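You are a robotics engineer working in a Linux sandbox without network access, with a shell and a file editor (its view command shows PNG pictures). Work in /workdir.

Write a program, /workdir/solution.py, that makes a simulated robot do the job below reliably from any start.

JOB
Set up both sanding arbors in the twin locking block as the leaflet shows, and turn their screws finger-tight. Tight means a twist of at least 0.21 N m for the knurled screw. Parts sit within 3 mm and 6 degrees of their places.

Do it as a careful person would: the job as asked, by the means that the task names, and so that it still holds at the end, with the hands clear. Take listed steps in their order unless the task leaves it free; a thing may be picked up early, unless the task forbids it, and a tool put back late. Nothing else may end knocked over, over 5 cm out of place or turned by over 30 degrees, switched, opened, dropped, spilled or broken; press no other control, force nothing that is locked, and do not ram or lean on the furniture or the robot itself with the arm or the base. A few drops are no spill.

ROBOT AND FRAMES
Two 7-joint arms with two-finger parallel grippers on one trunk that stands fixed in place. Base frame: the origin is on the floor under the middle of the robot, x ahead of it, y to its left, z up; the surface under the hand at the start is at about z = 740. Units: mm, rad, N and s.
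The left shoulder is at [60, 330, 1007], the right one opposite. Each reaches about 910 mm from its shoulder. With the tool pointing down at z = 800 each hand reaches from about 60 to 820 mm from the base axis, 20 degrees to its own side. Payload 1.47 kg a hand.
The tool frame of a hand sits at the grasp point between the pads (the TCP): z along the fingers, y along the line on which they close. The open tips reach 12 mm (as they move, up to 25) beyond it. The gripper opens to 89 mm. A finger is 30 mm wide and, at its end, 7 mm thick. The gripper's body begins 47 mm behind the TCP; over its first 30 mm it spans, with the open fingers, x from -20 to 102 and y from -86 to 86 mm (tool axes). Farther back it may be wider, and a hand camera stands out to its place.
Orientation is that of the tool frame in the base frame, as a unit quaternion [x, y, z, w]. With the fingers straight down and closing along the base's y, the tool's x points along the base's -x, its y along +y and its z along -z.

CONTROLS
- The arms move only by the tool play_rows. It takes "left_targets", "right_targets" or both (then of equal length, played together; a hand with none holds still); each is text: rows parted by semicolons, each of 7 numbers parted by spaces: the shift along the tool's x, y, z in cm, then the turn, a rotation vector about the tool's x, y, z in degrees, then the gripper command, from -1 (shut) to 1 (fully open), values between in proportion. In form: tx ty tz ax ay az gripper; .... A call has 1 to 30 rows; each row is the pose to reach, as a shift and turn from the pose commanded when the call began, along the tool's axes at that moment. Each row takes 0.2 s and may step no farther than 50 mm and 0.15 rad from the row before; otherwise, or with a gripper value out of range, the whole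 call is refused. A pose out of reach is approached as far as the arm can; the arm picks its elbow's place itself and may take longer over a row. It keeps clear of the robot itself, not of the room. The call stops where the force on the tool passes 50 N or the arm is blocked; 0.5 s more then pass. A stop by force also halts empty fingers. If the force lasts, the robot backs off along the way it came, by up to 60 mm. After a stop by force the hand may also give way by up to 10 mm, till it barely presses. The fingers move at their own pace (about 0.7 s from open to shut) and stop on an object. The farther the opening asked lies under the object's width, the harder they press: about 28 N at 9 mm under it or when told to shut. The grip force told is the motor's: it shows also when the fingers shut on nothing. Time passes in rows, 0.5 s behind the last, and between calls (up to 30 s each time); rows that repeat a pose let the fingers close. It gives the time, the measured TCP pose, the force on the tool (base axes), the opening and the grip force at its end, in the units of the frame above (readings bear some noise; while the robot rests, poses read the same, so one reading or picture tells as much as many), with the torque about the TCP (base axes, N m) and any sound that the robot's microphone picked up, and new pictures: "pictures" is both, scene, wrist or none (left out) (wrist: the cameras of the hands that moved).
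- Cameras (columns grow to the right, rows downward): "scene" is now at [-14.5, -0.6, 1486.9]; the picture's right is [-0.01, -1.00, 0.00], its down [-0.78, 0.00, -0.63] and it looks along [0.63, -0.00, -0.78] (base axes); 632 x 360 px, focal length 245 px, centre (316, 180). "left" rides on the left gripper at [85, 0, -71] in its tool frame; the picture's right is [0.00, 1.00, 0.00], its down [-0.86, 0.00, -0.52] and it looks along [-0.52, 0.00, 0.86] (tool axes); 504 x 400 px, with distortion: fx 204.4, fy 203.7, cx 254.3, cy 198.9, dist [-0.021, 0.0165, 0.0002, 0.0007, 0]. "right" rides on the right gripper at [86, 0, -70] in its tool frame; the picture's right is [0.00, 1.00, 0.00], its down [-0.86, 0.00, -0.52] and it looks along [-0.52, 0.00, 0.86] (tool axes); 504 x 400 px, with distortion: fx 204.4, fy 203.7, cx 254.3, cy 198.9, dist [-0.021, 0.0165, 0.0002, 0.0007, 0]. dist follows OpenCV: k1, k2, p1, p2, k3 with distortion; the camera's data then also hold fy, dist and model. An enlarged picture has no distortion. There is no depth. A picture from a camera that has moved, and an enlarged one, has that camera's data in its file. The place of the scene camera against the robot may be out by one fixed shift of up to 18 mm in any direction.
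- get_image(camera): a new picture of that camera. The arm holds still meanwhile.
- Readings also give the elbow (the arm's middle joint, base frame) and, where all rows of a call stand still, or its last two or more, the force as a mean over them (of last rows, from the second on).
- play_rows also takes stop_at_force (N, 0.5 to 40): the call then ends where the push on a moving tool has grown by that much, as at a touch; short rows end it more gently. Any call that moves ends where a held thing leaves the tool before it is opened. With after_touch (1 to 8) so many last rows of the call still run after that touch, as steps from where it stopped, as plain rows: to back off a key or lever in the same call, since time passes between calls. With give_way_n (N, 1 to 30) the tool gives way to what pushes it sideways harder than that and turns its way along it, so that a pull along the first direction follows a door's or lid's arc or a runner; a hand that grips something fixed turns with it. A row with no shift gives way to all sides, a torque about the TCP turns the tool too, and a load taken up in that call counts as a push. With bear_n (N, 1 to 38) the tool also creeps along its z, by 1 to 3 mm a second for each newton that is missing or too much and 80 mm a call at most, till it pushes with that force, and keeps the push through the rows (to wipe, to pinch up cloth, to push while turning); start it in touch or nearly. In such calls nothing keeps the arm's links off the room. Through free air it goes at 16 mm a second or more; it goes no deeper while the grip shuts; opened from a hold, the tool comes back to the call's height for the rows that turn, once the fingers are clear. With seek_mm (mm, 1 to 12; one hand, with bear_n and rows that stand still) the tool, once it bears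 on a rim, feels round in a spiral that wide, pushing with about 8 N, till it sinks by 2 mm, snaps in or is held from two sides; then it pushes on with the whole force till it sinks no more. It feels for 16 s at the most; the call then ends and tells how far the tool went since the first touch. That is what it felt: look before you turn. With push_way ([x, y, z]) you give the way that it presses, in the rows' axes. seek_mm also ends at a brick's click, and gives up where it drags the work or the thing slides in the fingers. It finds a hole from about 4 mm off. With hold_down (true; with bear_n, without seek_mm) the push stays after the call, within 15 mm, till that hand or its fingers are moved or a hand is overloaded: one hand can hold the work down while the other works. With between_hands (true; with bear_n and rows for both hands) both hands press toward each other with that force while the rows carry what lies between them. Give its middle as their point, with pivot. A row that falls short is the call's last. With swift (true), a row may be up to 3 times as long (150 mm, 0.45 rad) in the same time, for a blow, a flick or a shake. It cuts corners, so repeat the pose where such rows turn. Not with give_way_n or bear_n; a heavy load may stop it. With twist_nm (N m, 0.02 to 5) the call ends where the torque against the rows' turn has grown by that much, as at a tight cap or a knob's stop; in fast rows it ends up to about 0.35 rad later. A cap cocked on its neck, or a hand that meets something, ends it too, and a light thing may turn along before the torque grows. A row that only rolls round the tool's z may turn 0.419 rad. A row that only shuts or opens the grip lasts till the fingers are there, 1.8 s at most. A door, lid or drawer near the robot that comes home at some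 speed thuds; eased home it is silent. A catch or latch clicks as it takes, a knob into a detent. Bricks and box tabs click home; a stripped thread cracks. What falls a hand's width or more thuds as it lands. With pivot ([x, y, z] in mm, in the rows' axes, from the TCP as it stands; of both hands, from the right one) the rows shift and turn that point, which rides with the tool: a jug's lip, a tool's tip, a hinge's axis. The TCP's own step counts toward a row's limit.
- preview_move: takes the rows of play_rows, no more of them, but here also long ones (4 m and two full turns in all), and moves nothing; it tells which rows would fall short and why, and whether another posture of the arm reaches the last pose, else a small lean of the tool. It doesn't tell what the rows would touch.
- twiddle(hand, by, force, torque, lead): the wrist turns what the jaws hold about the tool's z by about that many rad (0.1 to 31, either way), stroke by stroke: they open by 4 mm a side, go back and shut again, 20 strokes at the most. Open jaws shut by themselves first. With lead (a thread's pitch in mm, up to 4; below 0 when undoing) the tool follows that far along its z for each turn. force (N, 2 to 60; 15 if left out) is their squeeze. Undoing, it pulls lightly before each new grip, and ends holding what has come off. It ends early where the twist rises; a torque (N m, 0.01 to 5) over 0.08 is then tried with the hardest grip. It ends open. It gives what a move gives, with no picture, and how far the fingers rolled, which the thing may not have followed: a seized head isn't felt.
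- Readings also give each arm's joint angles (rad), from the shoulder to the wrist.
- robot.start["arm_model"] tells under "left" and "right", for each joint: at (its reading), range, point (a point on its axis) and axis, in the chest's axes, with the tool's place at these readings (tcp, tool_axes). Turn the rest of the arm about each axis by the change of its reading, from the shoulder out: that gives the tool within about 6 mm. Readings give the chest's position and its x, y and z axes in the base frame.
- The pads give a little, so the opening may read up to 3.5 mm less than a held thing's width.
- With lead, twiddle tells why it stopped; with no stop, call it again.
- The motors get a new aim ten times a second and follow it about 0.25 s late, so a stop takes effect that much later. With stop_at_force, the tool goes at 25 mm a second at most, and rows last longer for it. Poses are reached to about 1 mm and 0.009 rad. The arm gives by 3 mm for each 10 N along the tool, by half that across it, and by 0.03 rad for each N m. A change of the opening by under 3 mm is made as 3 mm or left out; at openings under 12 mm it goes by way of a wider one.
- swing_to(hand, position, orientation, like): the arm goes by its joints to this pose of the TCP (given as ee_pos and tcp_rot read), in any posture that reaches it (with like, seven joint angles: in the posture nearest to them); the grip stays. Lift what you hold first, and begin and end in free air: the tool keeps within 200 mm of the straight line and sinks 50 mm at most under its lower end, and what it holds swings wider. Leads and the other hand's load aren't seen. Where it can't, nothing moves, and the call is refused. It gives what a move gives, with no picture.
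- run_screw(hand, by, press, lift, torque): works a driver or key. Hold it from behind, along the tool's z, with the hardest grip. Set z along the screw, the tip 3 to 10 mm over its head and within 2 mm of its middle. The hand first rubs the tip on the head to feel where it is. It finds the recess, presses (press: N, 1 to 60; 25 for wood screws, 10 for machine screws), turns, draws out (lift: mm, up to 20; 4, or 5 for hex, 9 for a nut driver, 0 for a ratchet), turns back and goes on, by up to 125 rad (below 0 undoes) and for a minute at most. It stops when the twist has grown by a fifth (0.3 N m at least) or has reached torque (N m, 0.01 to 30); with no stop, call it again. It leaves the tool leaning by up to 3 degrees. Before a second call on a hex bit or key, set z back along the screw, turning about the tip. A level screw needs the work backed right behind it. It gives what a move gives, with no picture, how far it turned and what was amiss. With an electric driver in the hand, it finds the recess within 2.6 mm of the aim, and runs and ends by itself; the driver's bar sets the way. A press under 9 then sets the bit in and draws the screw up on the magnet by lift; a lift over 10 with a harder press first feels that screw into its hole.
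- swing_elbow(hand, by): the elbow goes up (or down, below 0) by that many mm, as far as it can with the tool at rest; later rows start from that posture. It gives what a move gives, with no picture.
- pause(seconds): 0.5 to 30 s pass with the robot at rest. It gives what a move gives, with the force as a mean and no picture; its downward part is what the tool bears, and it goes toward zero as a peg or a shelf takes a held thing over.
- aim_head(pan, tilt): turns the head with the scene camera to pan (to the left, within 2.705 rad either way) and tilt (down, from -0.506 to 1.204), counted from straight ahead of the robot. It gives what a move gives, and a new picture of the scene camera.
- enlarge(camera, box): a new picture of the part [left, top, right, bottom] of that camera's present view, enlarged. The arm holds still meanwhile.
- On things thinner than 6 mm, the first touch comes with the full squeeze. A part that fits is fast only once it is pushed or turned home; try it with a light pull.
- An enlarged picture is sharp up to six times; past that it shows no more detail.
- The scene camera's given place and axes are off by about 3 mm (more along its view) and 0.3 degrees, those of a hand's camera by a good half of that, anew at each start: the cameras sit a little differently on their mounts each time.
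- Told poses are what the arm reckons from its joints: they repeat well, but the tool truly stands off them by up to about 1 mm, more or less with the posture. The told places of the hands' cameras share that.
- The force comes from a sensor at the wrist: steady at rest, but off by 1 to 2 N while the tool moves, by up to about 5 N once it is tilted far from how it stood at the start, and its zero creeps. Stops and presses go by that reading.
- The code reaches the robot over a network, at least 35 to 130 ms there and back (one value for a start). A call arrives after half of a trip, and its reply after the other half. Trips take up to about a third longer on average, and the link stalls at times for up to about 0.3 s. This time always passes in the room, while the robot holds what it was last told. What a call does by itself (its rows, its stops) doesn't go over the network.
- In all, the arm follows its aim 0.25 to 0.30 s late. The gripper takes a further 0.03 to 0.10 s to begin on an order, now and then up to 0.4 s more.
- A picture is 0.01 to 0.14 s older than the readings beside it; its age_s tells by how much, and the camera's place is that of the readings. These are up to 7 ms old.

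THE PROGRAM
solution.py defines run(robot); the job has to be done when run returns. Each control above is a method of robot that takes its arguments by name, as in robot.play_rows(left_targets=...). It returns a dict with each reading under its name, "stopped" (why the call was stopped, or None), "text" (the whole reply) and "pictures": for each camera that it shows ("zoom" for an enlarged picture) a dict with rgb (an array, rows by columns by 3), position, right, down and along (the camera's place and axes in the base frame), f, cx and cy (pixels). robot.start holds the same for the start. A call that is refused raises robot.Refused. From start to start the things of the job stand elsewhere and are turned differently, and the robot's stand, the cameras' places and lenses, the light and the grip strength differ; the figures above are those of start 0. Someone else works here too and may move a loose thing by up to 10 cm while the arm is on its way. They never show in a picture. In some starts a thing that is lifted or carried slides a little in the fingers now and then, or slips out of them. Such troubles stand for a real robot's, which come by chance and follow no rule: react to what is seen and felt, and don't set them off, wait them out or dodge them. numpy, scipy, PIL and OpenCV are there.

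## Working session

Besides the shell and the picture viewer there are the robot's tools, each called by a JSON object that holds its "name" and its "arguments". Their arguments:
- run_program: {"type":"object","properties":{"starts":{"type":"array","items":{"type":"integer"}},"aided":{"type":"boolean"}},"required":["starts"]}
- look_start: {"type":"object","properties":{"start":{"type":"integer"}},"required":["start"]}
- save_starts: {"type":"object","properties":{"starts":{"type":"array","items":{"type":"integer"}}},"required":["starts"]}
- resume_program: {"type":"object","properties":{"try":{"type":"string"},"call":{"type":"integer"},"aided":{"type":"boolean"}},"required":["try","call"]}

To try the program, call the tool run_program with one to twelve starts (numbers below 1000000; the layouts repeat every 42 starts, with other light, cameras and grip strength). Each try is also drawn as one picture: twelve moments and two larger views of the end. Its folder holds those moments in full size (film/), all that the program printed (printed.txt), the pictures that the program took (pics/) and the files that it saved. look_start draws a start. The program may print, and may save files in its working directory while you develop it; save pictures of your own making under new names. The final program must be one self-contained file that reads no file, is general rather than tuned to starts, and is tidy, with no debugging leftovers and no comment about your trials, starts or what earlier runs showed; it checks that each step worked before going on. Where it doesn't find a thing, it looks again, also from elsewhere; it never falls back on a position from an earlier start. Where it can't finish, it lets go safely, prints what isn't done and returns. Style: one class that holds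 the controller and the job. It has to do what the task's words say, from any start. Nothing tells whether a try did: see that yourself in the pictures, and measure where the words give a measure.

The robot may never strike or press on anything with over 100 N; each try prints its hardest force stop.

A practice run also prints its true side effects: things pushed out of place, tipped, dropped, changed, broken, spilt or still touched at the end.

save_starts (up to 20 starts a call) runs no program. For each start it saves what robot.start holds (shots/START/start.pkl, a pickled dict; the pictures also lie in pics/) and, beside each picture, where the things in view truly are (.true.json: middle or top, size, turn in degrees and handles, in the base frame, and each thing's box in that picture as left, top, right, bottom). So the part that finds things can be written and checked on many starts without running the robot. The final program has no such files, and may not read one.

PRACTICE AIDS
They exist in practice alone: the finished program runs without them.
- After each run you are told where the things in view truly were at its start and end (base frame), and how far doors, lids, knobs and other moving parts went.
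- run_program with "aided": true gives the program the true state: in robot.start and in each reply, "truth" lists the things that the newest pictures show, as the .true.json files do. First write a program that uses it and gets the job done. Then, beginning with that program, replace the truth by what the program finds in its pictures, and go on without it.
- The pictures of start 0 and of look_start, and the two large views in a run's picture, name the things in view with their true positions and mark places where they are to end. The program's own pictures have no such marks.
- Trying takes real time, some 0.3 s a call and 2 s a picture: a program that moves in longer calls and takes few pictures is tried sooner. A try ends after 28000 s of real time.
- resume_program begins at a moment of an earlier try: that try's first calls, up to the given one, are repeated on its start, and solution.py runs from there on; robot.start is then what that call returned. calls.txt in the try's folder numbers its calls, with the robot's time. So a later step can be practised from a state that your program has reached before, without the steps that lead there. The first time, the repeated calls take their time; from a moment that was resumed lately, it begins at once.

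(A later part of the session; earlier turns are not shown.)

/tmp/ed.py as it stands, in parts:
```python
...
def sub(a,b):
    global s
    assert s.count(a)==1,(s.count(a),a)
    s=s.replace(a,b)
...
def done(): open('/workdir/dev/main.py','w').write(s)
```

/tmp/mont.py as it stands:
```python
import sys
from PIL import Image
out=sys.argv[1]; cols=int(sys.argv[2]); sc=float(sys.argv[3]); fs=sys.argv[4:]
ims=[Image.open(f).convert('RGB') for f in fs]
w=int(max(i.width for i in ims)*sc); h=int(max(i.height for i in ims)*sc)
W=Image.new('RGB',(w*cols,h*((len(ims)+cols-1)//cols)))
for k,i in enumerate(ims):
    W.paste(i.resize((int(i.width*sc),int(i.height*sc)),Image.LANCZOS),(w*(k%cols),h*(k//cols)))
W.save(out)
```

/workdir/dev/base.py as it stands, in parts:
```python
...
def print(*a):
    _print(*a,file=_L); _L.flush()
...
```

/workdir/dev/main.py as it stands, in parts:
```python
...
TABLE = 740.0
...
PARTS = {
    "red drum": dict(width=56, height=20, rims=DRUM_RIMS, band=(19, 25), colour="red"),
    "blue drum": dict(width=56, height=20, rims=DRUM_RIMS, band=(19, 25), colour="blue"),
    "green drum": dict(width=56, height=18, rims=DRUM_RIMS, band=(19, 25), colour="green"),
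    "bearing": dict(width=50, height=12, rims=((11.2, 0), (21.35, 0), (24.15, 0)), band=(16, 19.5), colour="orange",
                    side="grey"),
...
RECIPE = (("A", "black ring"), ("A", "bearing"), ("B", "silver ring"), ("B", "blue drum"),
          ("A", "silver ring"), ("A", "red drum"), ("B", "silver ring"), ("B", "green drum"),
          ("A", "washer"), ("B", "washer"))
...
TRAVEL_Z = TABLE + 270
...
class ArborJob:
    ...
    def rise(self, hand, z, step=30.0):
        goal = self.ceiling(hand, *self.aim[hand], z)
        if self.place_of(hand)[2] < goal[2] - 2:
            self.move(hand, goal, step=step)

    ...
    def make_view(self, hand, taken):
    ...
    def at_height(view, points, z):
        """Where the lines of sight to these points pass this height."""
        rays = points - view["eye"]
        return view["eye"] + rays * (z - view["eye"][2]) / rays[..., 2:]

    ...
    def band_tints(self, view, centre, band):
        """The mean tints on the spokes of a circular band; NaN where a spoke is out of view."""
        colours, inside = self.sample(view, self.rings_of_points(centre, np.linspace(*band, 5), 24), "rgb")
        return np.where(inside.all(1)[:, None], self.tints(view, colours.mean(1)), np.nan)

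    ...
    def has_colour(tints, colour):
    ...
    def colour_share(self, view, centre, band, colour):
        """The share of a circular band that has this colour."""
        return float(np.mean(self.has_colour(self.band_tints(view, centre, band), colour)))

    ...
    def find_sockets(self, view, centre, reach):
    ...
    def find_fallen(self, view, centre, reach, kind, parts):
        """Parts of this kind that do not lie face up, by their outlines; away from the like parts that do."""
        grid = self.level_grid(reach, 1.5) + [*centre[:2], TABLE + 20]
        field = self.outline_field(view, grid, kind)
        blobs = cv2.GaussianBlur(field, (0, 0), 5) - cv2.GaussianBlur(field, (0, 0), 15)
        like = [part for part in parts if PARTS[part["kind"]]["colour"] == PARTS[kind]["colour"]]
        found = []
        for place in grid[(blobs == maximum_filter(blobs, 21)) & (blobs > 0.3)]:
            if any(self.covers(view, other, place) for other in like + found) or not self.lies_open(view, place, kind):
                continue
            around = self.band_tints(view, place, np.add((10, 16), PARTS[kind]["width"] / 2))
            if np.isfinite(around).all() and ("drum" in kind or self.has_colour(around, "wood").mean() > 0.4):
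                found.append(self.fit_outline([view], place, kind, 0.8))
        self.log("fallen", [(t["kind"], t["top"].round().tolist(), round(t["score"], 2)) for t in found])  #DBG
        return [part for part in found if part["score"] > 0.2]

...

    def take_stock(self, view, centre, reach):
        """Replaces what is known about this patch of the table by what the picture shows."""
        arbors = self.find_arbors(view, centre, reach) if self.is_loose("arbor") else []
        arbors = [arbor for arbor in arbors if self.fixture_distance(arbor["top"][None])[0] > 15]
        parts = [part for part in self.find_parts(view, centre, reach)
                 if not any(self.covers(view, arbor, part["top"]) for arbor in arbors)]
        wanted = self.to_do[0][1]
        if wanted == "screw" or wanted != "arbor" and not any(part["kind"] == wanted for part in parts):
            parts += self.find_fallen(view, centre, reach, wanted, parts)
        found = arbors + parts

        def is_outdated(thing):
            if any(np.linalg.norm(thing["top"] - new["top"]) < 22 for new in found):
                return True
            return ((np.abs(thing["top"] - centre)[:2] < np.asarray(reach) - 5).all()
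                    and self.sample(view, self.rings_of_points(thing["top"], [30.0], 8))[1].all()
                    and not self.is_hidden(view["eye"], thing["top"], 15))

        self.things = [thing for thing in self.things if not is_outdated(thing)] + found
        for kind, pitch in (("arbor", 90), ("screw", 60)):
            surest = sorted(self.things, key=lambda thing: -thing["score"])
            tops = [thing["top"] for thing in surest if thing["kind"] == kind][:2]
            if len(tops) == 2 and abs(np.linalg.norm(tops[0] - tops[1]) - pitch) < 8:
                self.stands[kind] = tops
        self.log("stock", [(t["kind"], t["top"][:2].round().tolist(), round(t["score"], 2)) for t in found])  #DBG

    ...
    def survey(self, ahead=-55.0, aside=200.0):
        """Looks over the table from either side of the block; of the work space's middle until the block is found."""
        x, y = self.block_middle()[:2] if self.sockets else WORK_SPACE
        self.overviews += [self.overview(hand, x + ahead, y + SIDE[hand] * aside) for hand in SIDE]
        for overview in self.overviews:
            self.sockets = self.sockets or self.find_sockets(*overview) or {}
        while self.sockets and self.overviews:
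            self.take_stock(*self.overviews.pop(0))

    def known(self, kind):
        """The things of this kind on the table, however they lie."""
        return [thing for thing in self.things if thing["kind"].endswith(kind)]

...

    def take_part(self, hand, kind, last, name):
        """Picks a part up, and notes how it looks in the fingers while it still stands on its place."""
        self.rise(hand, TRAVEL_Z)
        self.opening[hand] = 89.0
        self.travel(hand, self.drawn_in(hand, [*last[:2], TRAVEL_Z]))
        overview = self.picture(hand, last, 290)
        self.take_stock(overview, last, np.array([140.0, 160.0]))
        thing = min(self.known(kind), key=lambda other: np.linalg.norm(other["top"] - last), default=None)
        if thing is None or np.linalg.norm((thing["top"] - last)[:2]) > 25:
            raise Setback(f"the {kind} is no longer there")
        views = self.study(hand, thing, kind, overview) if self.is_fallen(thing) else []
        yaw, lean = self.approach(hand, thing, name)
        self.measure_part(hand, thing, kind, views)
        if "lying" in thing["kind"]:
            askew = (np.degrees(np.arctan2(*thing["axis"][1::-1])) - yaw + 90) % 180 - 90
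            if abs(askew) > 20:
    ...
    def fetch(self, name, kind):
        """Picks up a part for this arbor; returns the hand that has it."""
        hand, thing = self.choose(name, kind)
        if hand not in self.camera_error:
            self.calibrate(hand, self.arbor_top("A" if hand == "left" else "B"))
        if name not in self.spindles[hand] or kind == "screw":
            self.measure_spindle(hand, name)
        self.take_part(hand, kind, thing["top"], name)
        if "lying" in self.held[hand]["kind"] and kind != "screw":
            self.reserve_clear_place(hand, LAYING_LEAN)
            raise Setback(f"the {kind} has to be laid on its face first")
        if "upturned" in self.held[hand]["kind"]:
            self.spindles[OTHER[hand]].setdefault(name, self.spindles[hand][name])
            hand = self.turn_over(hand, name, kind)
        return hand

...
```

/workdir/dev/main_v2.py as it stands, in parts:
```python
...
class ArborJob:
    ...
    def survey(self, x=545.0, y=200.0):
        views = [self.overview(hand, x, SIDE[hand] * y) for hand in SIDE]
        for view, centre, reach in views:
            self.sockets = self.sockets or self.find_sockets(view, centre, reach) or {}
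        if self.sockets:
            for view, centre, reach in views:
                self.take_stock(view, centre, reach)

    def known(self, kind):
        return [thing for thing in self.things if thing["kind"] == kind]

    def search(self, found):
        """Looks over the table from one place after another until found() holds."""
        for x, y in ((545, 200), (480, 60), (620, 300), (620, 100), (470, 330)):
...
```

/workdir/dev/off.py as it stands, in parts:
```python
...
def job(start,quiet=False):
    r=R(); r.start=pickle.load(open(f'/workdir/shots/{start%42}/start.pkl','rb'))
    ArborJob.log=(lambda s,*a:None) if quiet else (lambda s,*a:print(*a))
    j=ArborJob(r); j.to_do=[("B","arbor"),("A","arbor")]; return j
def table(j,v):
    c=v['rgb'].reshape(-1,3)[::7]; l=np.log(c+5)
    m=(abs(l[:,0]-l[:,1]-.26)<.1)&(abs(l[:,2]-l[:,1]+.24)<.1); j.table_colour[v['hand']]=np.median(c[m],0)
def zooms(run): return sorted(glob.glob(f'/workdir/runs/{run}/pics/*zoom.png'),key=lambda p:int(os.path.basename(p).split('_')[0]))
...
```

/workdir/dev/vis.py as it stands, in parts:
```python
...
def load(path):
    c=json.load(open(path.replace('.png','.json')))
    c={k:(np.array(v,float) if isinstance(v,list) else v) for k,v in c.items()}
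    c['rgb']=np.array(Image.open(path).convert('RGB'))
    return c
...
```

View /workdir/start0/pics/000_scene.png

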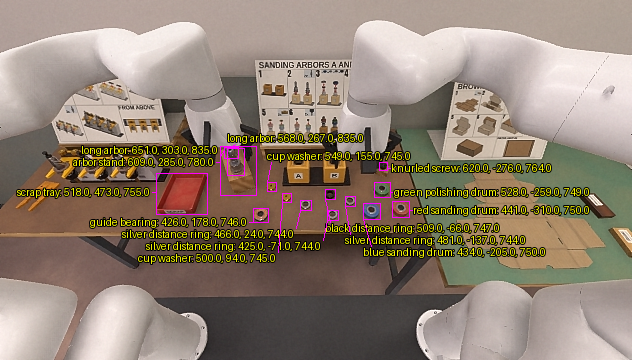

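```bash
cd /workdir; cat > /tmp/t2.py <<'EOF'
import sys; sys.path.insert(0,'/workdir/dev')
from off import *
def anyview(j,f):
    t=load(f); h='left' if t['position'][1]>-17 else 'right'
    return j.make_view(h,t)
for run,kind,true in (('042_start38','red drum',(530,-263)),('042_start39','red drum',(577,-438)),('039_start153','blue drum',(466,-43))):
    j=job(0,True); Z=zooms(run)
    for f in Z[:2]:
        v=anyview(j,f); table(j,v)
    j.sockets={'A':np.array([598.,49,828]),'B':np.array([598.,-83,828])}; j.to_do=[('A',kind),*RECIPE[6:],('A','screw')]
    print(run,true)
    for f in Z[-13:]:
        v=anyview(j,f)
        if v['tcp'][2]<1000: continue
        c=np.array([v['tcp'][0]+45,v['tcp'][1],TABLE])
        r=j.find_fallen(v,c,np.array([250.,300]),kind,[])
        out=[]
        for t in r:
            p=j.at_height(v,t['middle'],TABLE+20)
            out.append((t['top'].round().tolist(),round(float(t['score']),2),[round(j.colour_share(v,p,b,PARTS[kind]['colour']),2) for b in ((38,44),(46,52),(56,62))]))
        print('  ',os.path.basename(f),out)
EOF
python3 /tmp/t2.py
```

```text
042_start38 (530, -263)
   338_zoom.png [([464.0, 419.0, 796.0], 0.82, [0.42, 0.33, 0.25]), ([571.0, 430.0, 796.0], 0.81, [0.54, 0.5, 0.46])]
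   341_zoom.png [([532.0, -263.0, 796.0], 0.67, [0.0, 0.0, 0.0])]
   343_zoom.png [([571.0, 432.0, 796.0], 0.81, [0.62, 0.46, 0.46])]
   345_zoom.png [([532.0, -263.0, 796.0], 0.66, [0.0, 0.0, 0.0])]
   348_zoom.png [([466.0, 419.0, 796.0], 0.82, [0.46, 0.42, 0.42]), ([573.0, 419.0, 796.0], 0.82, [0.46, 0.42, 0.42]), ([574.0, 506.0, 796.0], 0.79, [0.54, 0.46, 0.46])]
   351_zoom.png [([532.0, -262.0, 796.0], 0.82, [0.0, 0.0, 0.0])]
   356_zoom.png [([530.0, -261.0, 796.0], 0.54, [0.04, 0.0, 0.0])]
   360_zoom.png [([531.0, -262.0, 796.0], 0.59, [0.0, 0.0, 0.0])]
   364_zoom.png []
   369_zoom.png [([531.0, -263.0, 796.0], 0.72, [0.0, 0.0, 0.0])]
   372_zoom.png [([463.0, 490.0, 796.0], 0.81, [0.71, 0.67, 0.46]), ([460.0, 423.0, 796.0], 0.8, [0.46, 0.42, 0.38]), ([574.0, 430.0, 796.0], 0.82, [0.54, 0.46, 0.46]), ([573.0, 505.0, 796.0], 0.72, [0.58, 0.46, 0.46])]
   375_zoom.png [([533.0, -262.0, 796.0], 0.61, [0.0, 0.0, 0.0])]
042_start39 (577, -438)
   336_zoom.png [([572.0, 434.0, 796.0], 0.81, [0.67, 0.46, 0.46])]
   339_zoom.png [([576.0, -439.0, 796.0], 0.57, [0.0, 0.0, 0.0])]
   342_zoom.png [([571.0, 434.0, 796.0], 0.81, [0.67, 0.46, 0.46])]
   344_zoom.png [([576.0, -439.0, 796.0], 0.58, [0.0, 0.0, 0.0])]
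   347_zoom.png [([464.0, 420.0, 796.0], 0.8, [0.46, 0.42, 0.42]), ([574.0, 427.0, 796.0], 0.81, [0.5, 0.46, 0.42])]
   350_zoom.png [([576.0, -438.0, 796.0], 0.56, [0.0, 0.0, 0.0])]
   354_zoom.png []
   358_zoom.png []
   363_zoom.png []
   367_zoom.png []
   370_zoom.png [([460.0, 422.0, 796.0], 0.8, [0.46, 0.42, 0.38]), ([464.0, 492.0, 796.0], 0.82, [0.71, 0.67, 0.46]), ([575.0, 430.0, 796.0], 0.82, [0.54, 0.46, 0.42]), ([572.0, 506.0, 796.0], 0.77, [0.58, 0.46, 0.46])]
   373_zoom.png [([577.0, -436.0, 796.0], 0.75, [0.0, 0.0, 0.0])]
039_start153 (466, -43)
   326_zoom.png []
   329_zoom.png [([469.0, -46.0, 796.0], 0.38, [0.0, 0.0, 0.0])]
   331_zoom.png []
   333_zoom.png [([469.0, -46.0, 796.0], 0.39, [0.0, 0.0, 0.0])]
   336_zoom.png []
   339_zoom.png []
   344_zoom.png [([466.0, -45.0, 796.0], 0.43, [0.0, 0.0, 0.0])]
   348_zoom.png [([469.0, -44.0, 796.0], 0.63, [0.0, 0.0, 0.0])]
   352_zoom.png [([467.0, -44.0, 796.0], 0.53, [0.0, 0.0, 0.0])]
   357_zoom.png [([470.0, -45.0, 796.0], 0.41, [0.0, 0.0, 0.0])]
   360_zoom.png []
   363_zoom.png []
   367_zoom.png []
```

```bash
cd /workdir; cat /tmp/ed.py; cat > /tmp/e1.py <<'EOF'
exec(open('/tmp/ed.py').read())
sub('''        like = [part for part in parts if PARTS[part["kind"]]["colour"] == PARTS[kind]["colour"]]
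''','''        like = [part for part in parts
                if part["kind"].endswith(kind) or PARTS[part["kind"]].get("colour") == PARTS[kind]["colour"]]
''')
sub('''            around = self.band_tints(view, place, np.add((10, 16), PARTS[kind]["width"] / 2))
            if np.isfinite(around).all() and ("drum" in kind or self.has_colour(around, "wood").mean() > 0.4):
''','''            around = self.band_tints(view, place, np.add((10, 16), PARTS[kind]["width"] / 2))
            apart = (self.has_colour(around, PARTS[kind]["colour"]).mean() < 0.2 if "drum" in kind
                     else self.has_colour(around, "wood").mean() > 0.4)
            if apart and np.isfinite(around).all():
''')
sub('''    def take_stock(self, view, centre, reach):
        """Replaces what is known about this patch of the table by what the picture shows."""''','''    def take_stock(self, view, centre, reach, fallen=False):
        """Replaces what is known about this patch of the table by what the picture shows.
        Fallen screws are looked for whenever a screw is wanted, other fallen parts only if asked for."""''')
sub('''        if wanted == "screw" or wanted != "arbor" and not any(part["kind"] == wanted for part in parts):
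''','''        if fallen or wanted == "screw":
''')
sub('''        while self.sockets and self.overviews:
            self.take_stock(*self.overviews.pop(0))
''','''        if self.sockets:
            overviews, self.overviews = self.overviews, []
            for overview in overviews:
                self.take_stock(*overview)
            wanted = self.to_do[0][1]
            if "lying " + wanted in PARTS and not self.known(wanted):
                for overview in overviews:
                    self.things += self.find_fallen(*overview, wanted, self.things)
''')
sub('''    def take_part(self, hand, kind, last, name):
        """Picks a part up, and notes how it looks in the fingers while it still stands on its place."""
        self.rise(hand, TRAVEL_Z)''','''    def take_part(self, hand, kind, thing, name):
        """Picks a part up, and notes how it looks in the fingers while it still stands on its place."""
        last = thing["top"]
        self.rise(hand, TRAVEL_Z)''')
sub('''        self.take_stock(overview, last, np.array([140.0, 160.0]))
''','''        self.take_stock(overview, last, np.array([140.0, 160.0]), fallen="lying" in thing["kind"])
''')
sub('''self.take_part(hand, kind, thing["top"], name)''','''self.take_part(hand, kind, thing, name)''')
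done()
EOF
python3 /tmp/e1.py
cat > /tmp/t3.py <<'EOF'
import sys; sys.path.insert(0,'/workdir/dev')
from off import *
from multiprocessing import Pool
def anyview(j,f):
    t=load(f); h='left' if t['position'][1]>-17 else 'right'
    return j.make_view(h,t)
def one(run):
    j=job(0,True); Z=zooms(run)
    ov=[]
    for f in Z[:2]:
        v=anyview(j,f); table(j,v)
        ov.append((v,np.array([v['tcp'][0]+45,v['tcp'][1],TABLE]),np.array([250.,300])))
    j.to_do=[("B", "arbor"), ("A", "arbor"), *RECIPE, ("A", "screw"), ("B", "screw")]
    for o in ov: j.sockets=j.sockets or j.find_sockets(*o) or {}
    if not j.sockets: return run+' nosock'
    for o in ov: j.take_stock(*o)
    j.things=[t for t in j.things if t['kind']!='arbor']
    out=[]
    for kind in dict.fromkeys(k for _,k in RECIPE):
        for o in ov:
            for t in j.find_fallen(*o,kind,j.things):
                out.append((kind,t['top'][:2].round().astype(int).tolist(),round(float(t['score']),2)))
    return f'{run} {len(j.things)} {out}'
runs=[os.path.basename(p) for p in sorted(glob.glob('/workdir/runs/042_*')+glob.glob('/workdir/runs/040_*')+glob.glob('/workdir/runs/039_*'))]
with Pool(4) as p:
    for r in p.imap(one,runs): print(r,flush=True)
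EOF
nproc; python3 /tmp/t3.py
```

```text
import re
s=open('/workdir/dev/main.py').read()
def sub(a,b):
    global s
    assert s.count(a)==1,(s.count(a),a)
    s=s.replace(a,b)
def rep(start,end,new):
    global s
    i=s.index(start); j=s.index(end,i)
    s=s[:i]+new+s[j:]
def done(): open('/workdir/dev/main.py','w').write(s)
2
039_start145 nosock
039_start146 nosock
039_start147 nosock
039_start148 nosock
039_start149 nosock
039_start150 nosock
039_start152 nosock
039_start153 nosock
039_start154 nosock
039_start155 nosock
039_start168 nosock
039_start183 nosock
040_start141 nosock
040_start153 nosock
040_start169 nosock
040_start170 nosock
040_start171 nosock
040_start172 nosock
040_start173 nosock
040_start174 nosock
040_start175 nosock
040_start176 nosock
040_start177 nosock
040_start178 nosock
042_start30 nosock
042_start31 nosock
042_start32 12 [('bearing', [661, 239], 0.56), ('silver ring', [679, 243], 0.78), ('silver ring', [481, -273], 0.28), ('silver ring', [498, -360], 0.32), ('silver ring', [553, -113], 0.44), ('silver ring', [634, -285], 0.34), ('silver ring', [726, -267], 0.27)]
042_start33 nosock
042_start34 nosock
042_start35 nosock
042_start36 nosock
042_start37 nosock
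042_start38 nosock
042_start39 nosock
042_start40 nosock
042_start41 nosock
```

```bash
cd /workdir; ls runs/042_start30/pics | head -8; ls runs/042_start30/pics | wc -l; ls runs/042_start32/pics | head -8;  ls runs/042_start32/pics | wc -l; python3 - <<'EOF'
import sys; sys.path.insert(0,'/workdir/dev')
from off import *
for run in ('042_start30','042_start32','040_start170'):
    for f in zooms(run)[:3]:
        t=load(f); print(f,t['position'],t['f'],t['rgb'].shape)
EOF
df -h /workdir | tail -1
```

```text
000_left.json
000_left.png
000_right.json
000_right.png
000_scene.json
000_scene.png
009_zoom.json
009_zoom.png
188
000_left.json
000_left.png
000_right.json
000_right.png
000_scene.json
000_scene.png
008_zoom.json
008_zoom.png
176
/workdir/runs/042_start30/pics/009_zoom.png [ 434.4  193.3 1170.2] 323.0 (396, 504, 3)
/workdir/runs/042_start30/pics/012_zoom.png [ 435.8 -193.3 1170.8] 323.0 (396, 504, 3)
/workdir/runs/042_start30/pics/016_zoom.png [ 513.1  275.6 1171.2] 324.3 (396, 504, 3)
/workdir/runs/042_start32/pics/008_zoom.png [ 436.5  192.6 1170.1] 323.0 (396, 504, 3)
/workdir/runs/042_start32/pics/012_zoom.png [ 435.3 -194.5 1169.7] 323.0 (396, 504, 3)
/workdir/runs/042_start32/pics/017_zoom.png [ 409.7  226.2 1081.3] 1199.7 (396, 504, 3)
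/workdir/runs/040_start170/pics/008_zoom.png [ 435.9  195.2 1170.8] 324.3 (396, 504, 3)
/workdir/runs/040_start170/pics/012_zoom.png [ 435.3 -193.7 1170.3] 323.0 (396, 504, 3)
/workdir/runs/040_start170/pics/016_zoom.png [ 514.1  276.  1171.2] 324.3 (396, 504, 3)
/dev/vda        252G  6.8G   75G   9% /
```

```bash
cd /workdir; python3 /tmp/mont.py /tmp/m.png 2 1.0 runs/040_start170/pics/008_zoom.png runs/040_start170/pics/012_zoom.png runs/040_start170/pics/016_zoom.png $(ls runs/040_start170/pics/*zoom.png | sed -n 4p); grep -v '^\[[0-9]*\]   \.' runs/040_start170/log.txt | head -20 | cut -c1-400
```

```text
[3] UNTANGLE left [0.377, -0.654, -0.419, 2.234, -0.251, 1.518, -2.515] [-0.065, -0.585, -0.117, 2.244, -0.066, 1.478, -2.721]
[7] UNTANGLE right [0.935, -0.904, -0.703, 2.201, -0.536, 1.688, -2.187] [0.166, -0.613, -0.283, 2.239, -0.155, 1.496, -2.625]
[34] stock [('arbor', [523.0, 253.0], 0.98), ('arbor', [433.0, 242.0], 0.96), ('bearing', [432.0, 103.0], 0.99), ('silver ring', [415.0, 21.0], 1.0), ('washer', [481.0, 34.0], 0.99), ('washer', [516.0, 127.0], 0.99), ('black ring', [507.0, -71.0], 0.84)]
[34] stock [('red drum', [447.0, -322.0], 0.99), ('blue drum', [429.0, -218.0], 0.99), ('green drum', [547.0, -278.0], 0.99), ('silver ring', [495.0, -138.0], 0.99), ('silver ring', [419.0, -113.0], 0.99), ('silver ring', [419.0, 29.0], 0.99), ('washer', [486.0, 42.0], 0.98), ('black ring', [512.0, -65.0], 0.81), ('screw', [628.0, -250.0], 0.77), ('screw', [626.0, -310.0], 0.76)]
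[34] stock [('arbor', [523.0, 252.0], 0.87), ('washer', [517.0, 126.0], 0.99)]
[34] stock [('green drum', [547.0, -278.0], 0.99), ('red drum', [447.0, -322.0], 0.99), ('silver ring', [494.0, -138.0], 0.99), ('black ring', [511.0, -64.0], 0.82), ('screw', [625.0, -310.0], 0.74), ('screw', [628.0, -250.0], 0.71)]
[34] stock [('blue drum', [426.0, -221.0], 0.99), ('bearing', [433.0, 105.0], 0.99), ('silver ring', [417.0, -117.0], 0.99), ('silver ring', [415.0, 22.0], 0.99), ('silver ring', [491.0, -142.0], 0.98), ('washer', [482.0, 36.0], 0.98), ('washer', [517.0, 128.0], 0.98), ('black ring', [508.0, -70.0], 0.79)]
[34] stock [('blue drum', [429.0, -219.0], 0.99), ('red drum', [447.0, -323.0], 0.99), ('bearing', [437.0, 110.0], 0.98), ('green drum', [546.0, -279.0], 0.96), ('silver ring', [495.0, -140.0], 0.99), ('silver ring', [418.0, 27.0], 0.99), ('silver ring', [420.0, -114.0], 0.99), ('washer', [486.0, 40.0], 0.98), ('washer', [522.0, 134.0], 0.97), ('black ring', [512.0, -66.0], 0.73), ('screw', [626.0
[34] === STEP B arbor
[51] locate [433.  242.4 921. ] -> (array([434.32, 242.16, 920.14]), array([0., 0., 1.]), 0.9479166666666666) [0.95, 0.94, 0.94]
[53] locate [433.  242.4 921. ] -> (array([434.83, 242.29, 920.13]), array([0., 0., 1.]), 0.90625) [0.9, 0.89, 0.88]
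[58] locate [433.  242.4 921. ] -> (array([435.45, 241.38, 920.22]), array([0., 0., 1.]), 0.9313955279067159) [0.91, 0.9, 0.89]
[62] locate [433.  242.4 921. ] -> (array([436.69, 241.2 , 920.61]), array([-0.,  0.,  1.]), 1.0) [0.99, 0.99, 0.99]
[64] locate [433.  242.4 921. ] -> (array([436.58, 240.86, 920.66]), array([-0.,  0.,  1.]), 1.0) [0.99, 0.99, 0.99]
[64] calib left [-0.82  0.22 -0.1 ] [ 0.07 -0.29 -0.01] [435.87 242.45 920.99] [ 0.3  0.5  0.5 -0.5 -0.6  0.1 -0.4 -0.2  0.1 -0.5 -0.1 -0.1  0.6  0.4 -0.2 -0.4  0.1 -0.1  0.3 -1.3 -0.  -0. ]
[70] locate [595.67  49.97 828.  ] -> (array([597.66,  49.66, 828.  ]), array([-0.,  0.,  1.]), 0.84375) [0.9]
[77] locate [595.86 -81.99 828.  ] -> (array([598.31, -82.42, 828.  ]), array([ 0., -0.,  1.]), 0.8125) [0.93]
[84] locate [433.  242.4 921. ] -> (array([436.84, 242.85, 920.05]), array([0., 0., 1.]), 0.8020833333333334) [0.89, 0.89, 0.89]
[84] flats (6.925033805668477, 5.980684226097078, array([436.84, 242.85, 920.05]))
[84] carry plan (19.75, 112.00992477750334, 12.0)
```

View /tmp/m.png

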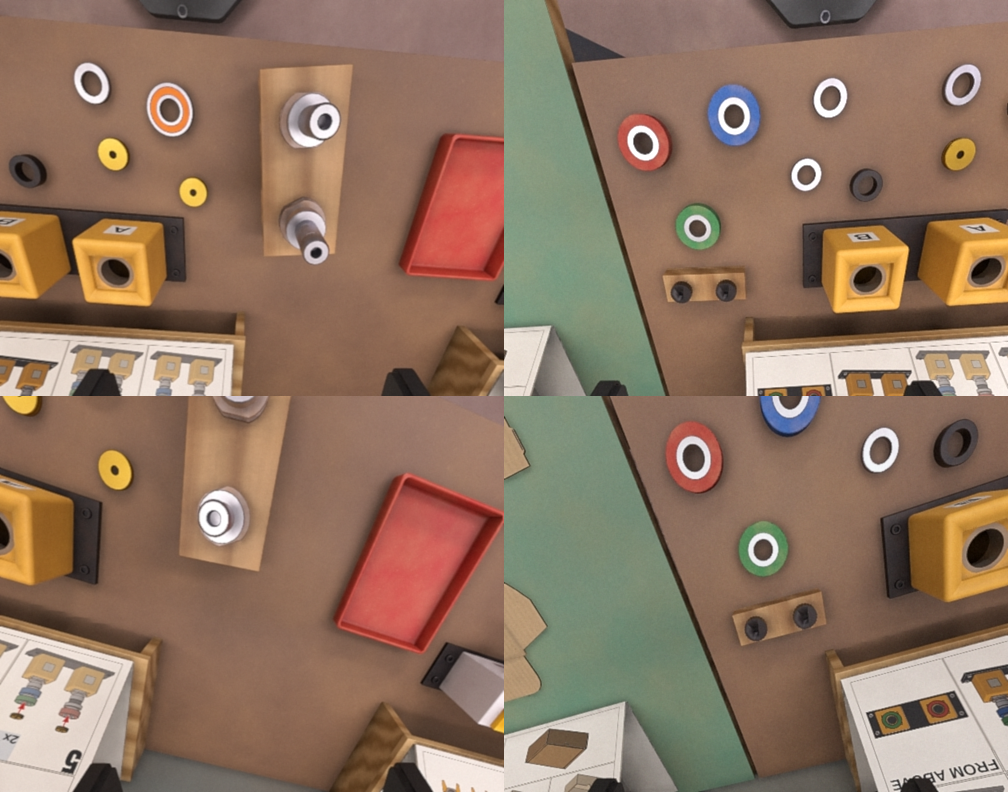

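```bash
cd /workdir; python3 - <<'EOF'
s=open('/tmp/t3.py').read()
s=s.replace("""    for f in Z[:2]:
        v=anyview(j,f); table(j,v)
""","""    for f in Z[:6]:
        v=anyview(j,f)
        if v['f']>400: break
        if v['hand'] not in j.table_colour: table(j,v)
""").replace("Pool(4)","Pool(2)")
s=s.replace("out.append((kind,t['top'][:2].round().astype(int).tolist(),round(float(t['score']),2)))","out.append('%s(%d,%d)%.2f'%(kind[:6],*t['top'][:2],t['score']))").replace("{out}","{\" \".join(out)}")
s=s.replace("return f'{run} {len(j.things)} {\" \".join(out)}'","return f'{run} {len(j.things)} '+' '.join(out)")
open('/tmp/t3.py','w').write(s)
EOF
python3 /tmp/t3.py | cut -c1-330
```

```text
039_start145 12 bearin(533,357)0.62 bearin(678,339)0.29 silver(542,365)0.72 silver(688,342)0.79 silver(429,-134)0.27 silver(675,-277)0.22 silver(516,-266)0.21 silver(672,-272)0.31 silver(696,-331)0.28 silver(428,139)0.25 silver(429,-126)0.40 silver(414,-292)0.50 silver(523,-266)0.34 washer(608,254)0.68
039_start146 12 bearin(652,354)0.51 bearin(748,289)0.39 silver(667,363)0.75 silver(430,-281)0.40 silver(434,-170)0.30 silver(631,-260)0.28 silver(643,-199)0.30 silver(762,292)0.79 silver(626,-255)0.33 silver(638,-194)0.37 silver(435,-159)0.47 silver(430,-288)0.40 silver(496,-79)0.24 silver(522,-261)0.24
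039_start147 13 bearin(561,363)0.50 bearin(702,322)0.40 bearin(647,268)0.70 silver(569,371)0.76 silver(713,326)0.80 silver(481,-72)0.30 silver(630,-233)0.30 silver(639,-296)0.25 silver(665,272)0.65 silver(626,-228)0.34 silver(637,-290)0.30 silver(424,-189)0.28 silver(520,-228)0.22 silver(477,-65)0.46 silver(515,-223)0.23
039_start148 12 bearin(769,338)0.57 bearin(442,-118)0.20 bearin(449,-315)0.24 bearin(509,-87)0.27 bearin(720,292)0.58 bearin(407,17)0.29 bearin(494,-12)0.30 bearin(506,-87)0.27 silver(784,346)0.83 silver(508,-91)0.65 silver(537,-317)0.28 silver(618,-198)0.33 silver(621,-261)0.37 silver(736,295)0.77 silver(513,-91)0.49 silver(536
039_start149 12 bearin(617,285)0.64 bearin(426,-334)0.25 silver(634,292)0.69 silver(425,-337)0.67 silver(669,-232)0.29 silver(680,-294)0.24 silver(543,-236)0.31 silver(663,-228)0.32 silver(676,-290)0.31 silver(427,127)0.23 silver(438,-160)0.37 silver(549,-232)0.26 silver(494,-43)0.25 silver(550,-230)0.26
039_start150 12 black (708,173)0.76 bearin(741,253)0.42 bearin(695,203)0.39 bearin(637,310)0.49 bearin(448,32)0.22 silver(757,254)0.82 silver(442,-285)0.55 silver(481,-63)0.38 silver(650,-326)0.28 silver(674,-268)0.27 silver(710,201)0.72 silver(542,-296)0.28 silver(645,-323)0.31 silver(670,-265)0.34 silver(433,-153)0.32 silver(6
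039_start152 13 bearin(661,345)0.38 bearin(758,280)0.36 silver(671,351)0.75 silver(436,-138)0.25 silver(440,-298)0.45 silver(635,-245)0.32 silver(645,-308)0.25 silver(770,284)0.81 silver(530,-213)0.20 silver(630,-241)0.34 silver(641,-304)0.32 silver(439,-132)0.32 silver(484,-45)0.20 silver(532,-223)0.27 silver(439,-298)0.48 silv
039_start153 12 bearin(670,316)0.48 bearin(445,-132)0.23 bearin(441,-323)0.23 bearin(513,-91)0.23 bearin(408,-44)0.25 bearin(655,331)0.48 bearin(411,42)0.31 bearin(510,-87)0.22 silver(686,324)0.81 silver(441,-326)0.63 silver(512,-95)0.63 silver(650,-340)0.26 silver(669,-280)0.27 silver(441,-327)0.56 silver(519,-98)0.47 silver(55
039_start154 12 bearin(647,353)0.55 bearin(740,275)0.46 silver(495,-48)0.25 silver(661,363)0.77 silver(802,330)0.86 silver(620,-253)0.32 silver(626,-317)0.28 silver(755,278)0.79 silver(451,-304)0.32 silver(614,-249)0.34 silver(621,-312)0.30 silver(416,-207)0.52 silver(489,-46)0.21 silver(493,-58)0.40 silver(533,-254)0.33 silver(
039_start155 12 bearin(747,374)0.44 bearin(694,326)0.49 silver(758,380)0.81 silver(446,-295)0.37 silver(516,-67)0.23 silver(622,-335)0.29 silver(633,-273)0.30 silver(710,329)0.73 silver(451,-296)0.29 silver(617,-330)0.29 silver(628,-268)0.31 silver(446,-215)0.28 silver(445,-303)0.43 silver(508,-61)0.38 silver(535,-312)0.40
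039_start168 12 bearin(771,363)0.48 bearin(722,319)0.51 silver(786,370)0.82 silver(444,-299)0.31 silver(506,-71)0.28 silver(631,-278)0.28 silver(656,-219)0.30 silver(738,321)0.77 silver(445,-305)0.53 silver(522,-256)0.31 silver(627,-273)0.31 silver(651,-214)0.36 silver(435,-204)0.32 silver(440,-306)0.46 silver(501,-64)0.49 silve
039_start183 12 bearin(731,257)0.44 bearin(686,208)0.44 silver(749,259)0.80 silver(431,-298)0.37 silver(638,-252)0.28 silver(672,-305)0.21 silver(701,207)0.72 silver(635,-248)0.33 silver(668,-301)0.33 silver(507,-40)0.52 silver(529,-298)0.39 washer(517,212)0.76
040_start141 12 bearin(736,252)0.54 bearin(688,207)0.51 silver(751,255)0.84 silver(431,-298)0.32 silver(638,-252)0.24 silver(705,204)0.73 silver(634,-248)0.32 silver(668,-301)0.29 silver(423,-186)0.36 silver(529,-299)0.29 washer(516,211)0.70
040_start153 12 bearin(671,317)0.45 bearin(435,-133)0.24 bearin(441,-323)0.23 bearin(514,-92)0.24 bearin(407,-43)0.23 bearin(410,42)0.32 bearin(411,-52)0.20 bearin(511,-87)0.22 silver(687,324)0.80 silver(441,-325)0.63 silver(513,-96)0.62 silver(557,-255)0.21 silver(650,-340)0.27 silver(669,-281)0.28 silver(441,-326)0.55 silver(5
040_start169 12 bearin(649,278)0.65 bearin(423,-279)0.20 bearin(419,-87)0.26 silver(666,285)0.80 silver(423,-281)0.55 silver(483,-88)0.42 silver(615,-262)0.29 silver(641,-205)0.32 silver(519,-306)0.38 silver(612,-259)0.32 silver(637,-201)0.36 silver(432,-168)0.42 silver(432,148)0.27 silver(422,-280)0.45 silver(478,-78)0.52 silve
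040_start170 12 bearin(564,283)0.74 silver(580,290)0.66 silver(428,-208)0.23 silver(446,-322)0.31 silver(509,-72)0.33 silver(636,-317)0.32 silver(640,-253)0.30 silver(451,-315)0.28 silver(631,-311)0.31 silver(634,-247)0.36 silver(425,-220)0.38 silver(428,-218)0.23 silver(505,-66)0.36 silver(546,-278)0.44 silver(642,-260)0.21
040_start171 13 bearin(627,268)0.50 silver(644,272)0.73 silver(418,-145)0.33 silver(445,-284)0.33 silver(493,-83)0.48 silver(638,-259)0.28 silver(650,-199)0.31 silver(451,-288)0.30 silver(632,-255)0.32 silver(645,-193)0.38 silver(426,-137)0.25 silver(681,343)0.83 silver(444,-293)0.46 silver(490,-77)0.55 silver(536,-285)0.34 wash
040_start172 12 bearin(674,304)0.53 bearin(437,-318)0.24 bearin(490,-86)0.24 bearin(419,-25)0.24 bearin(659,324)0.56 bearin(435,29)0.25 bearin(488,-83)0.29 silver(434,156)0.21 silver(691,311)0.80 silver(489,-90)0.62 silver(570,-325)0.32 silver(601,-253)0.36 silver(600,-191)0.33 silver(569,-316)0.21 silver(597,-250)0.35 silver(59
040_start173 12 bearin(576,336)0.53 silver(499,-53)0.21 silver(590,344)0.71 silver(438,-310)0.21 silver(645,-271)0.24 silver(639,-267)0.32 silver(659,-327)0.30 silver(436,-188)0.43 silver(523,-214)0.25 silver(495,-59)0.27 silver(525,-216)0.25 washer(486,245)0.68
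040_start174 12 bearin(630,344)0.47 bearin(511,-340)0.20 bearin(488,-64)0.24 silver(491,-61)0.21 silver(645,352)0.74 silver(434,-216)0.27 silver(490,-70)0.48 silver(522,-236)0.20 silver(627,-211)0.32 silver(632,-274)0.35 silver(529,-239)0.36 silver(624,-207)0.37 silver(627,-270)0.35 silver(427,145)0.24 silver(435,-210)0.29 silve
040_start175 12 bearin(651,347)0.43 silver(661,352)0.75 silver(424,-319)0.41 silver(450,-207)0.22 silver(502,-63)0.26 silver(624,-229)0.29 silver(642,-290)0.25 silver(518,-308)0.28 silver(618,-227)0.33 silver(637,-287)0.29 silver(434,132)0.21 silver(445,-216)0.36 silver(494,-45)0.33 silver(450,-216)0.22 silver(494,-55)0.50 silve
040_start176 12 bearin(547,372)0.59 bearin(689,327)0.36 bearin(433,42)0.20 bearin(493,-58)0.23 silver(557,382)0.71 silver(695,330)0.78 silver(494,-65)0.52 silver(638,-259)0.32 silver(654,-198)0.30 silver(544,-223)0.26 silver(633,-255)0.34 silver(649,-193)0.38 silver(429,-167)0.28 silver(544,-214)0.21 silver(422,-299)0.44 silver(
040_start177 13 bearin(530,320)0.54 bearin(672,285)0.52 bearin(416,-298)0.23 silver(535,320)0.53 silver(688,292)0.81 silver(415,-302)0.61 silver(484,-92)0.46 silver(707,-346)0.23 silver(714,-282)0.22 silver(535,-313)0.43 silver(703,-339)0.30 silver(709,-277)0.33 silver(445,148)0.26 silver(443,-212)0.37 silver(417,-303)0.63 silve
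040_start178 12 bearin(774,357)0.48 bearin(725,309)0.48 silver(789,364)0.85 silver(442,-289)0.31 silver(489,-85)0.36 silver(627,-319)0.31 silver(645,-258)0.28 silver(742,309)0.77 silver(622,-315)0.31 silver(640,-254)0.34 silver(417,-193)0.34 silver(526,-221)0.22 silver(440,-297)0.47 silver(482,-77)0.39 silver(524,-223)0.22 washe
042_start30 12 bearin(773,347)0.42 bearin(797,329)0.44 silver(771,352)0.73 silver(489,-78)0.36 silver(653,-268)0.29 silver(679,-327)0.21 silver(808,332)0.82 silver(647,-263)0.33 silver(673,-323)0.33 silver(452,-220)0.28 silver(487,-71)0.52 silver(537,-301)0.44
042_start31 12 bearin(582,365)0.61 bearin(725,340)0.49 bearin(425,-317)0.20 bearin(675,294)0.63 bearin(422,-117)0.27 silver(594,375)0.73 silver(740,348)0.83 silver(425,-320)0.59 silver(446,-227)0.33 silver(487,-92)0.34 silver(616,-288)0.32 silver(641,-346)0.21 silver(693,294)0.75 silver(536,-288)0.26 silver(613,-282)0.33 silver(
042_start32 12 bearin(660,238)0.56 silver(679,242)0.78 silver(481,-273)0.28 silver(497,-359)0.32 silver(552,-113)0.44 silver(634,-285)0.34 silver(725,-266)0.27
042_start33 12 bearin(439,-137)0.21 bearin(532,-338)0.21 bearin(635,320)0.54 bearin(428,25)0.21 silver(503,-56)0.25 silver(649,-292)0.29 silver(657,-229)0.33 silver(536,-244)0.39 silver(646,-285)0.32 silver(656,-223)0.38 silver(431,-132)0.52 silver(495,-43)0.24 silver(647,328)0.84 silver(500,-48)0.51 silver(536,-243)0.40 silver(
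042_start34 12 bearin(677,301)0.38 silver(694,307)0.77 silver(432,-159)0.24 silver(451,-294)0.29 silver(504,-74)0.25 silver(609,-202)0.30 silver(630,-260)0.26 silver(456,-296)0.32 silver(606,-197)0.32 silver(626,-257)0.28 silver(432,-153)0.28 silver(436,-152)0.26 silver(449,-300)0.44 silver(500,-68)0.22 silver(526,-262)0.31 wash
042_start35 12 bearin(520,331)0.68 bearin(633,253)0.54 bearin(673,315)0.47 silver(531,343)0.66 silver(651,257)0.74 silver(651,-276)0.30 silver(658,-339)0.21 silver(447,-327)0.24 silver(648,-272)0.32 silver(653,-336)0.33 silver(684,323)0.78 silver(501,-64)0.30 silver(532,-240)0.24 washer(456,269)0.44 washer(502,235)0.48 washer(56
042_start36 12 bearin(762,361)0.37 bearin(777,346)0.37 silver(764,357)0.68 silver(436,-152)0.30 silver(446,-318)0.33 silver(614,-203)0.34 silver(617,-266)0.33 silver(794,349)0.79 silver(449,-310)0.35 silver(610,-197)0.37 silver(612,-261)0.33 silver(468,-234)0.25 silver(502,-56)0.22 silver(617,-210)0.23
042_start37 12 bearin(431,-291)0.23 bearin(743,339)0.44 silver(503,-62)0.20 silver(432,-194)0.23 silver(503,-74)0.26 silver(540,-312)0.24 silver(656,-237)0.23 silver(760,342)0.80 silver(539,-304)0.28 silver(652,-234)0.29 silver(674,-292)0.29 silver(440,-195)0.45 silver(430,-293)0.51 silver(440,-194)0.26 silver(496,-67)0.42 silve
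042_start38 12 bearin(701,234)0.55 bearin(655,189)0.63 bearin(599,299)0.52 bearin(739,296)0.42 silver(719,236)0.76 silver(516,-86)0.24 silver(655,-326)0.24 silver(663,-264)0.25 silver(670,185)0.67 silver(649,-321)0.28 silver(656,-258)0.31 silver(433,-156)0.31 silver(610,308)0.78 silver(754,304)0.82 silver(551,-318)0.28
042_start39 12 bearin(527,304)0.75 bearin(654,242)0.66 bearin(697,308)0.56 silver(490,-61)0.22 silver(538,313)0.64 silver(673,247)0.78 silver(424,-309)0.27 silver(488,-70)0.28 silver(652,-211)0.31 silver(661,-274)0.27 silver(647,-206)0.39 silver(655,-269)0.33 silver(445,-208)0.37 silver(489,-56)0.20 silver(710,317)0.84 silver(48
042_start40 12 black (487,218)0.28 bearin(662,347)0.35 silver(672,352)0.79 silver(426,-217)0.29 silver(446,-307)0.39 silver(450,-301)0.39 silver(528,-299)0.21 silver(664,-335)0.30 silver(689,-277)0.32 silver(427,-226)0.33 silver(474,-46)0.31 silver(537,-297)0.30 washer(483,226)0.63 washer(551,249)0.68
042_start41 12 bearin(638,296)0.50 silver(654,303)0.75 silver(440,-304)0.33 silver(496,-64)0.26 silver(627,-220)0.33 silver(647,-280)0.24 silver(622,-217)0.32 silver(641,-277)0.30 silver(446,-220)0.35 silver(492,-57)0.45 silver(543,-297)0.37 washer(471,209)0.54
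```

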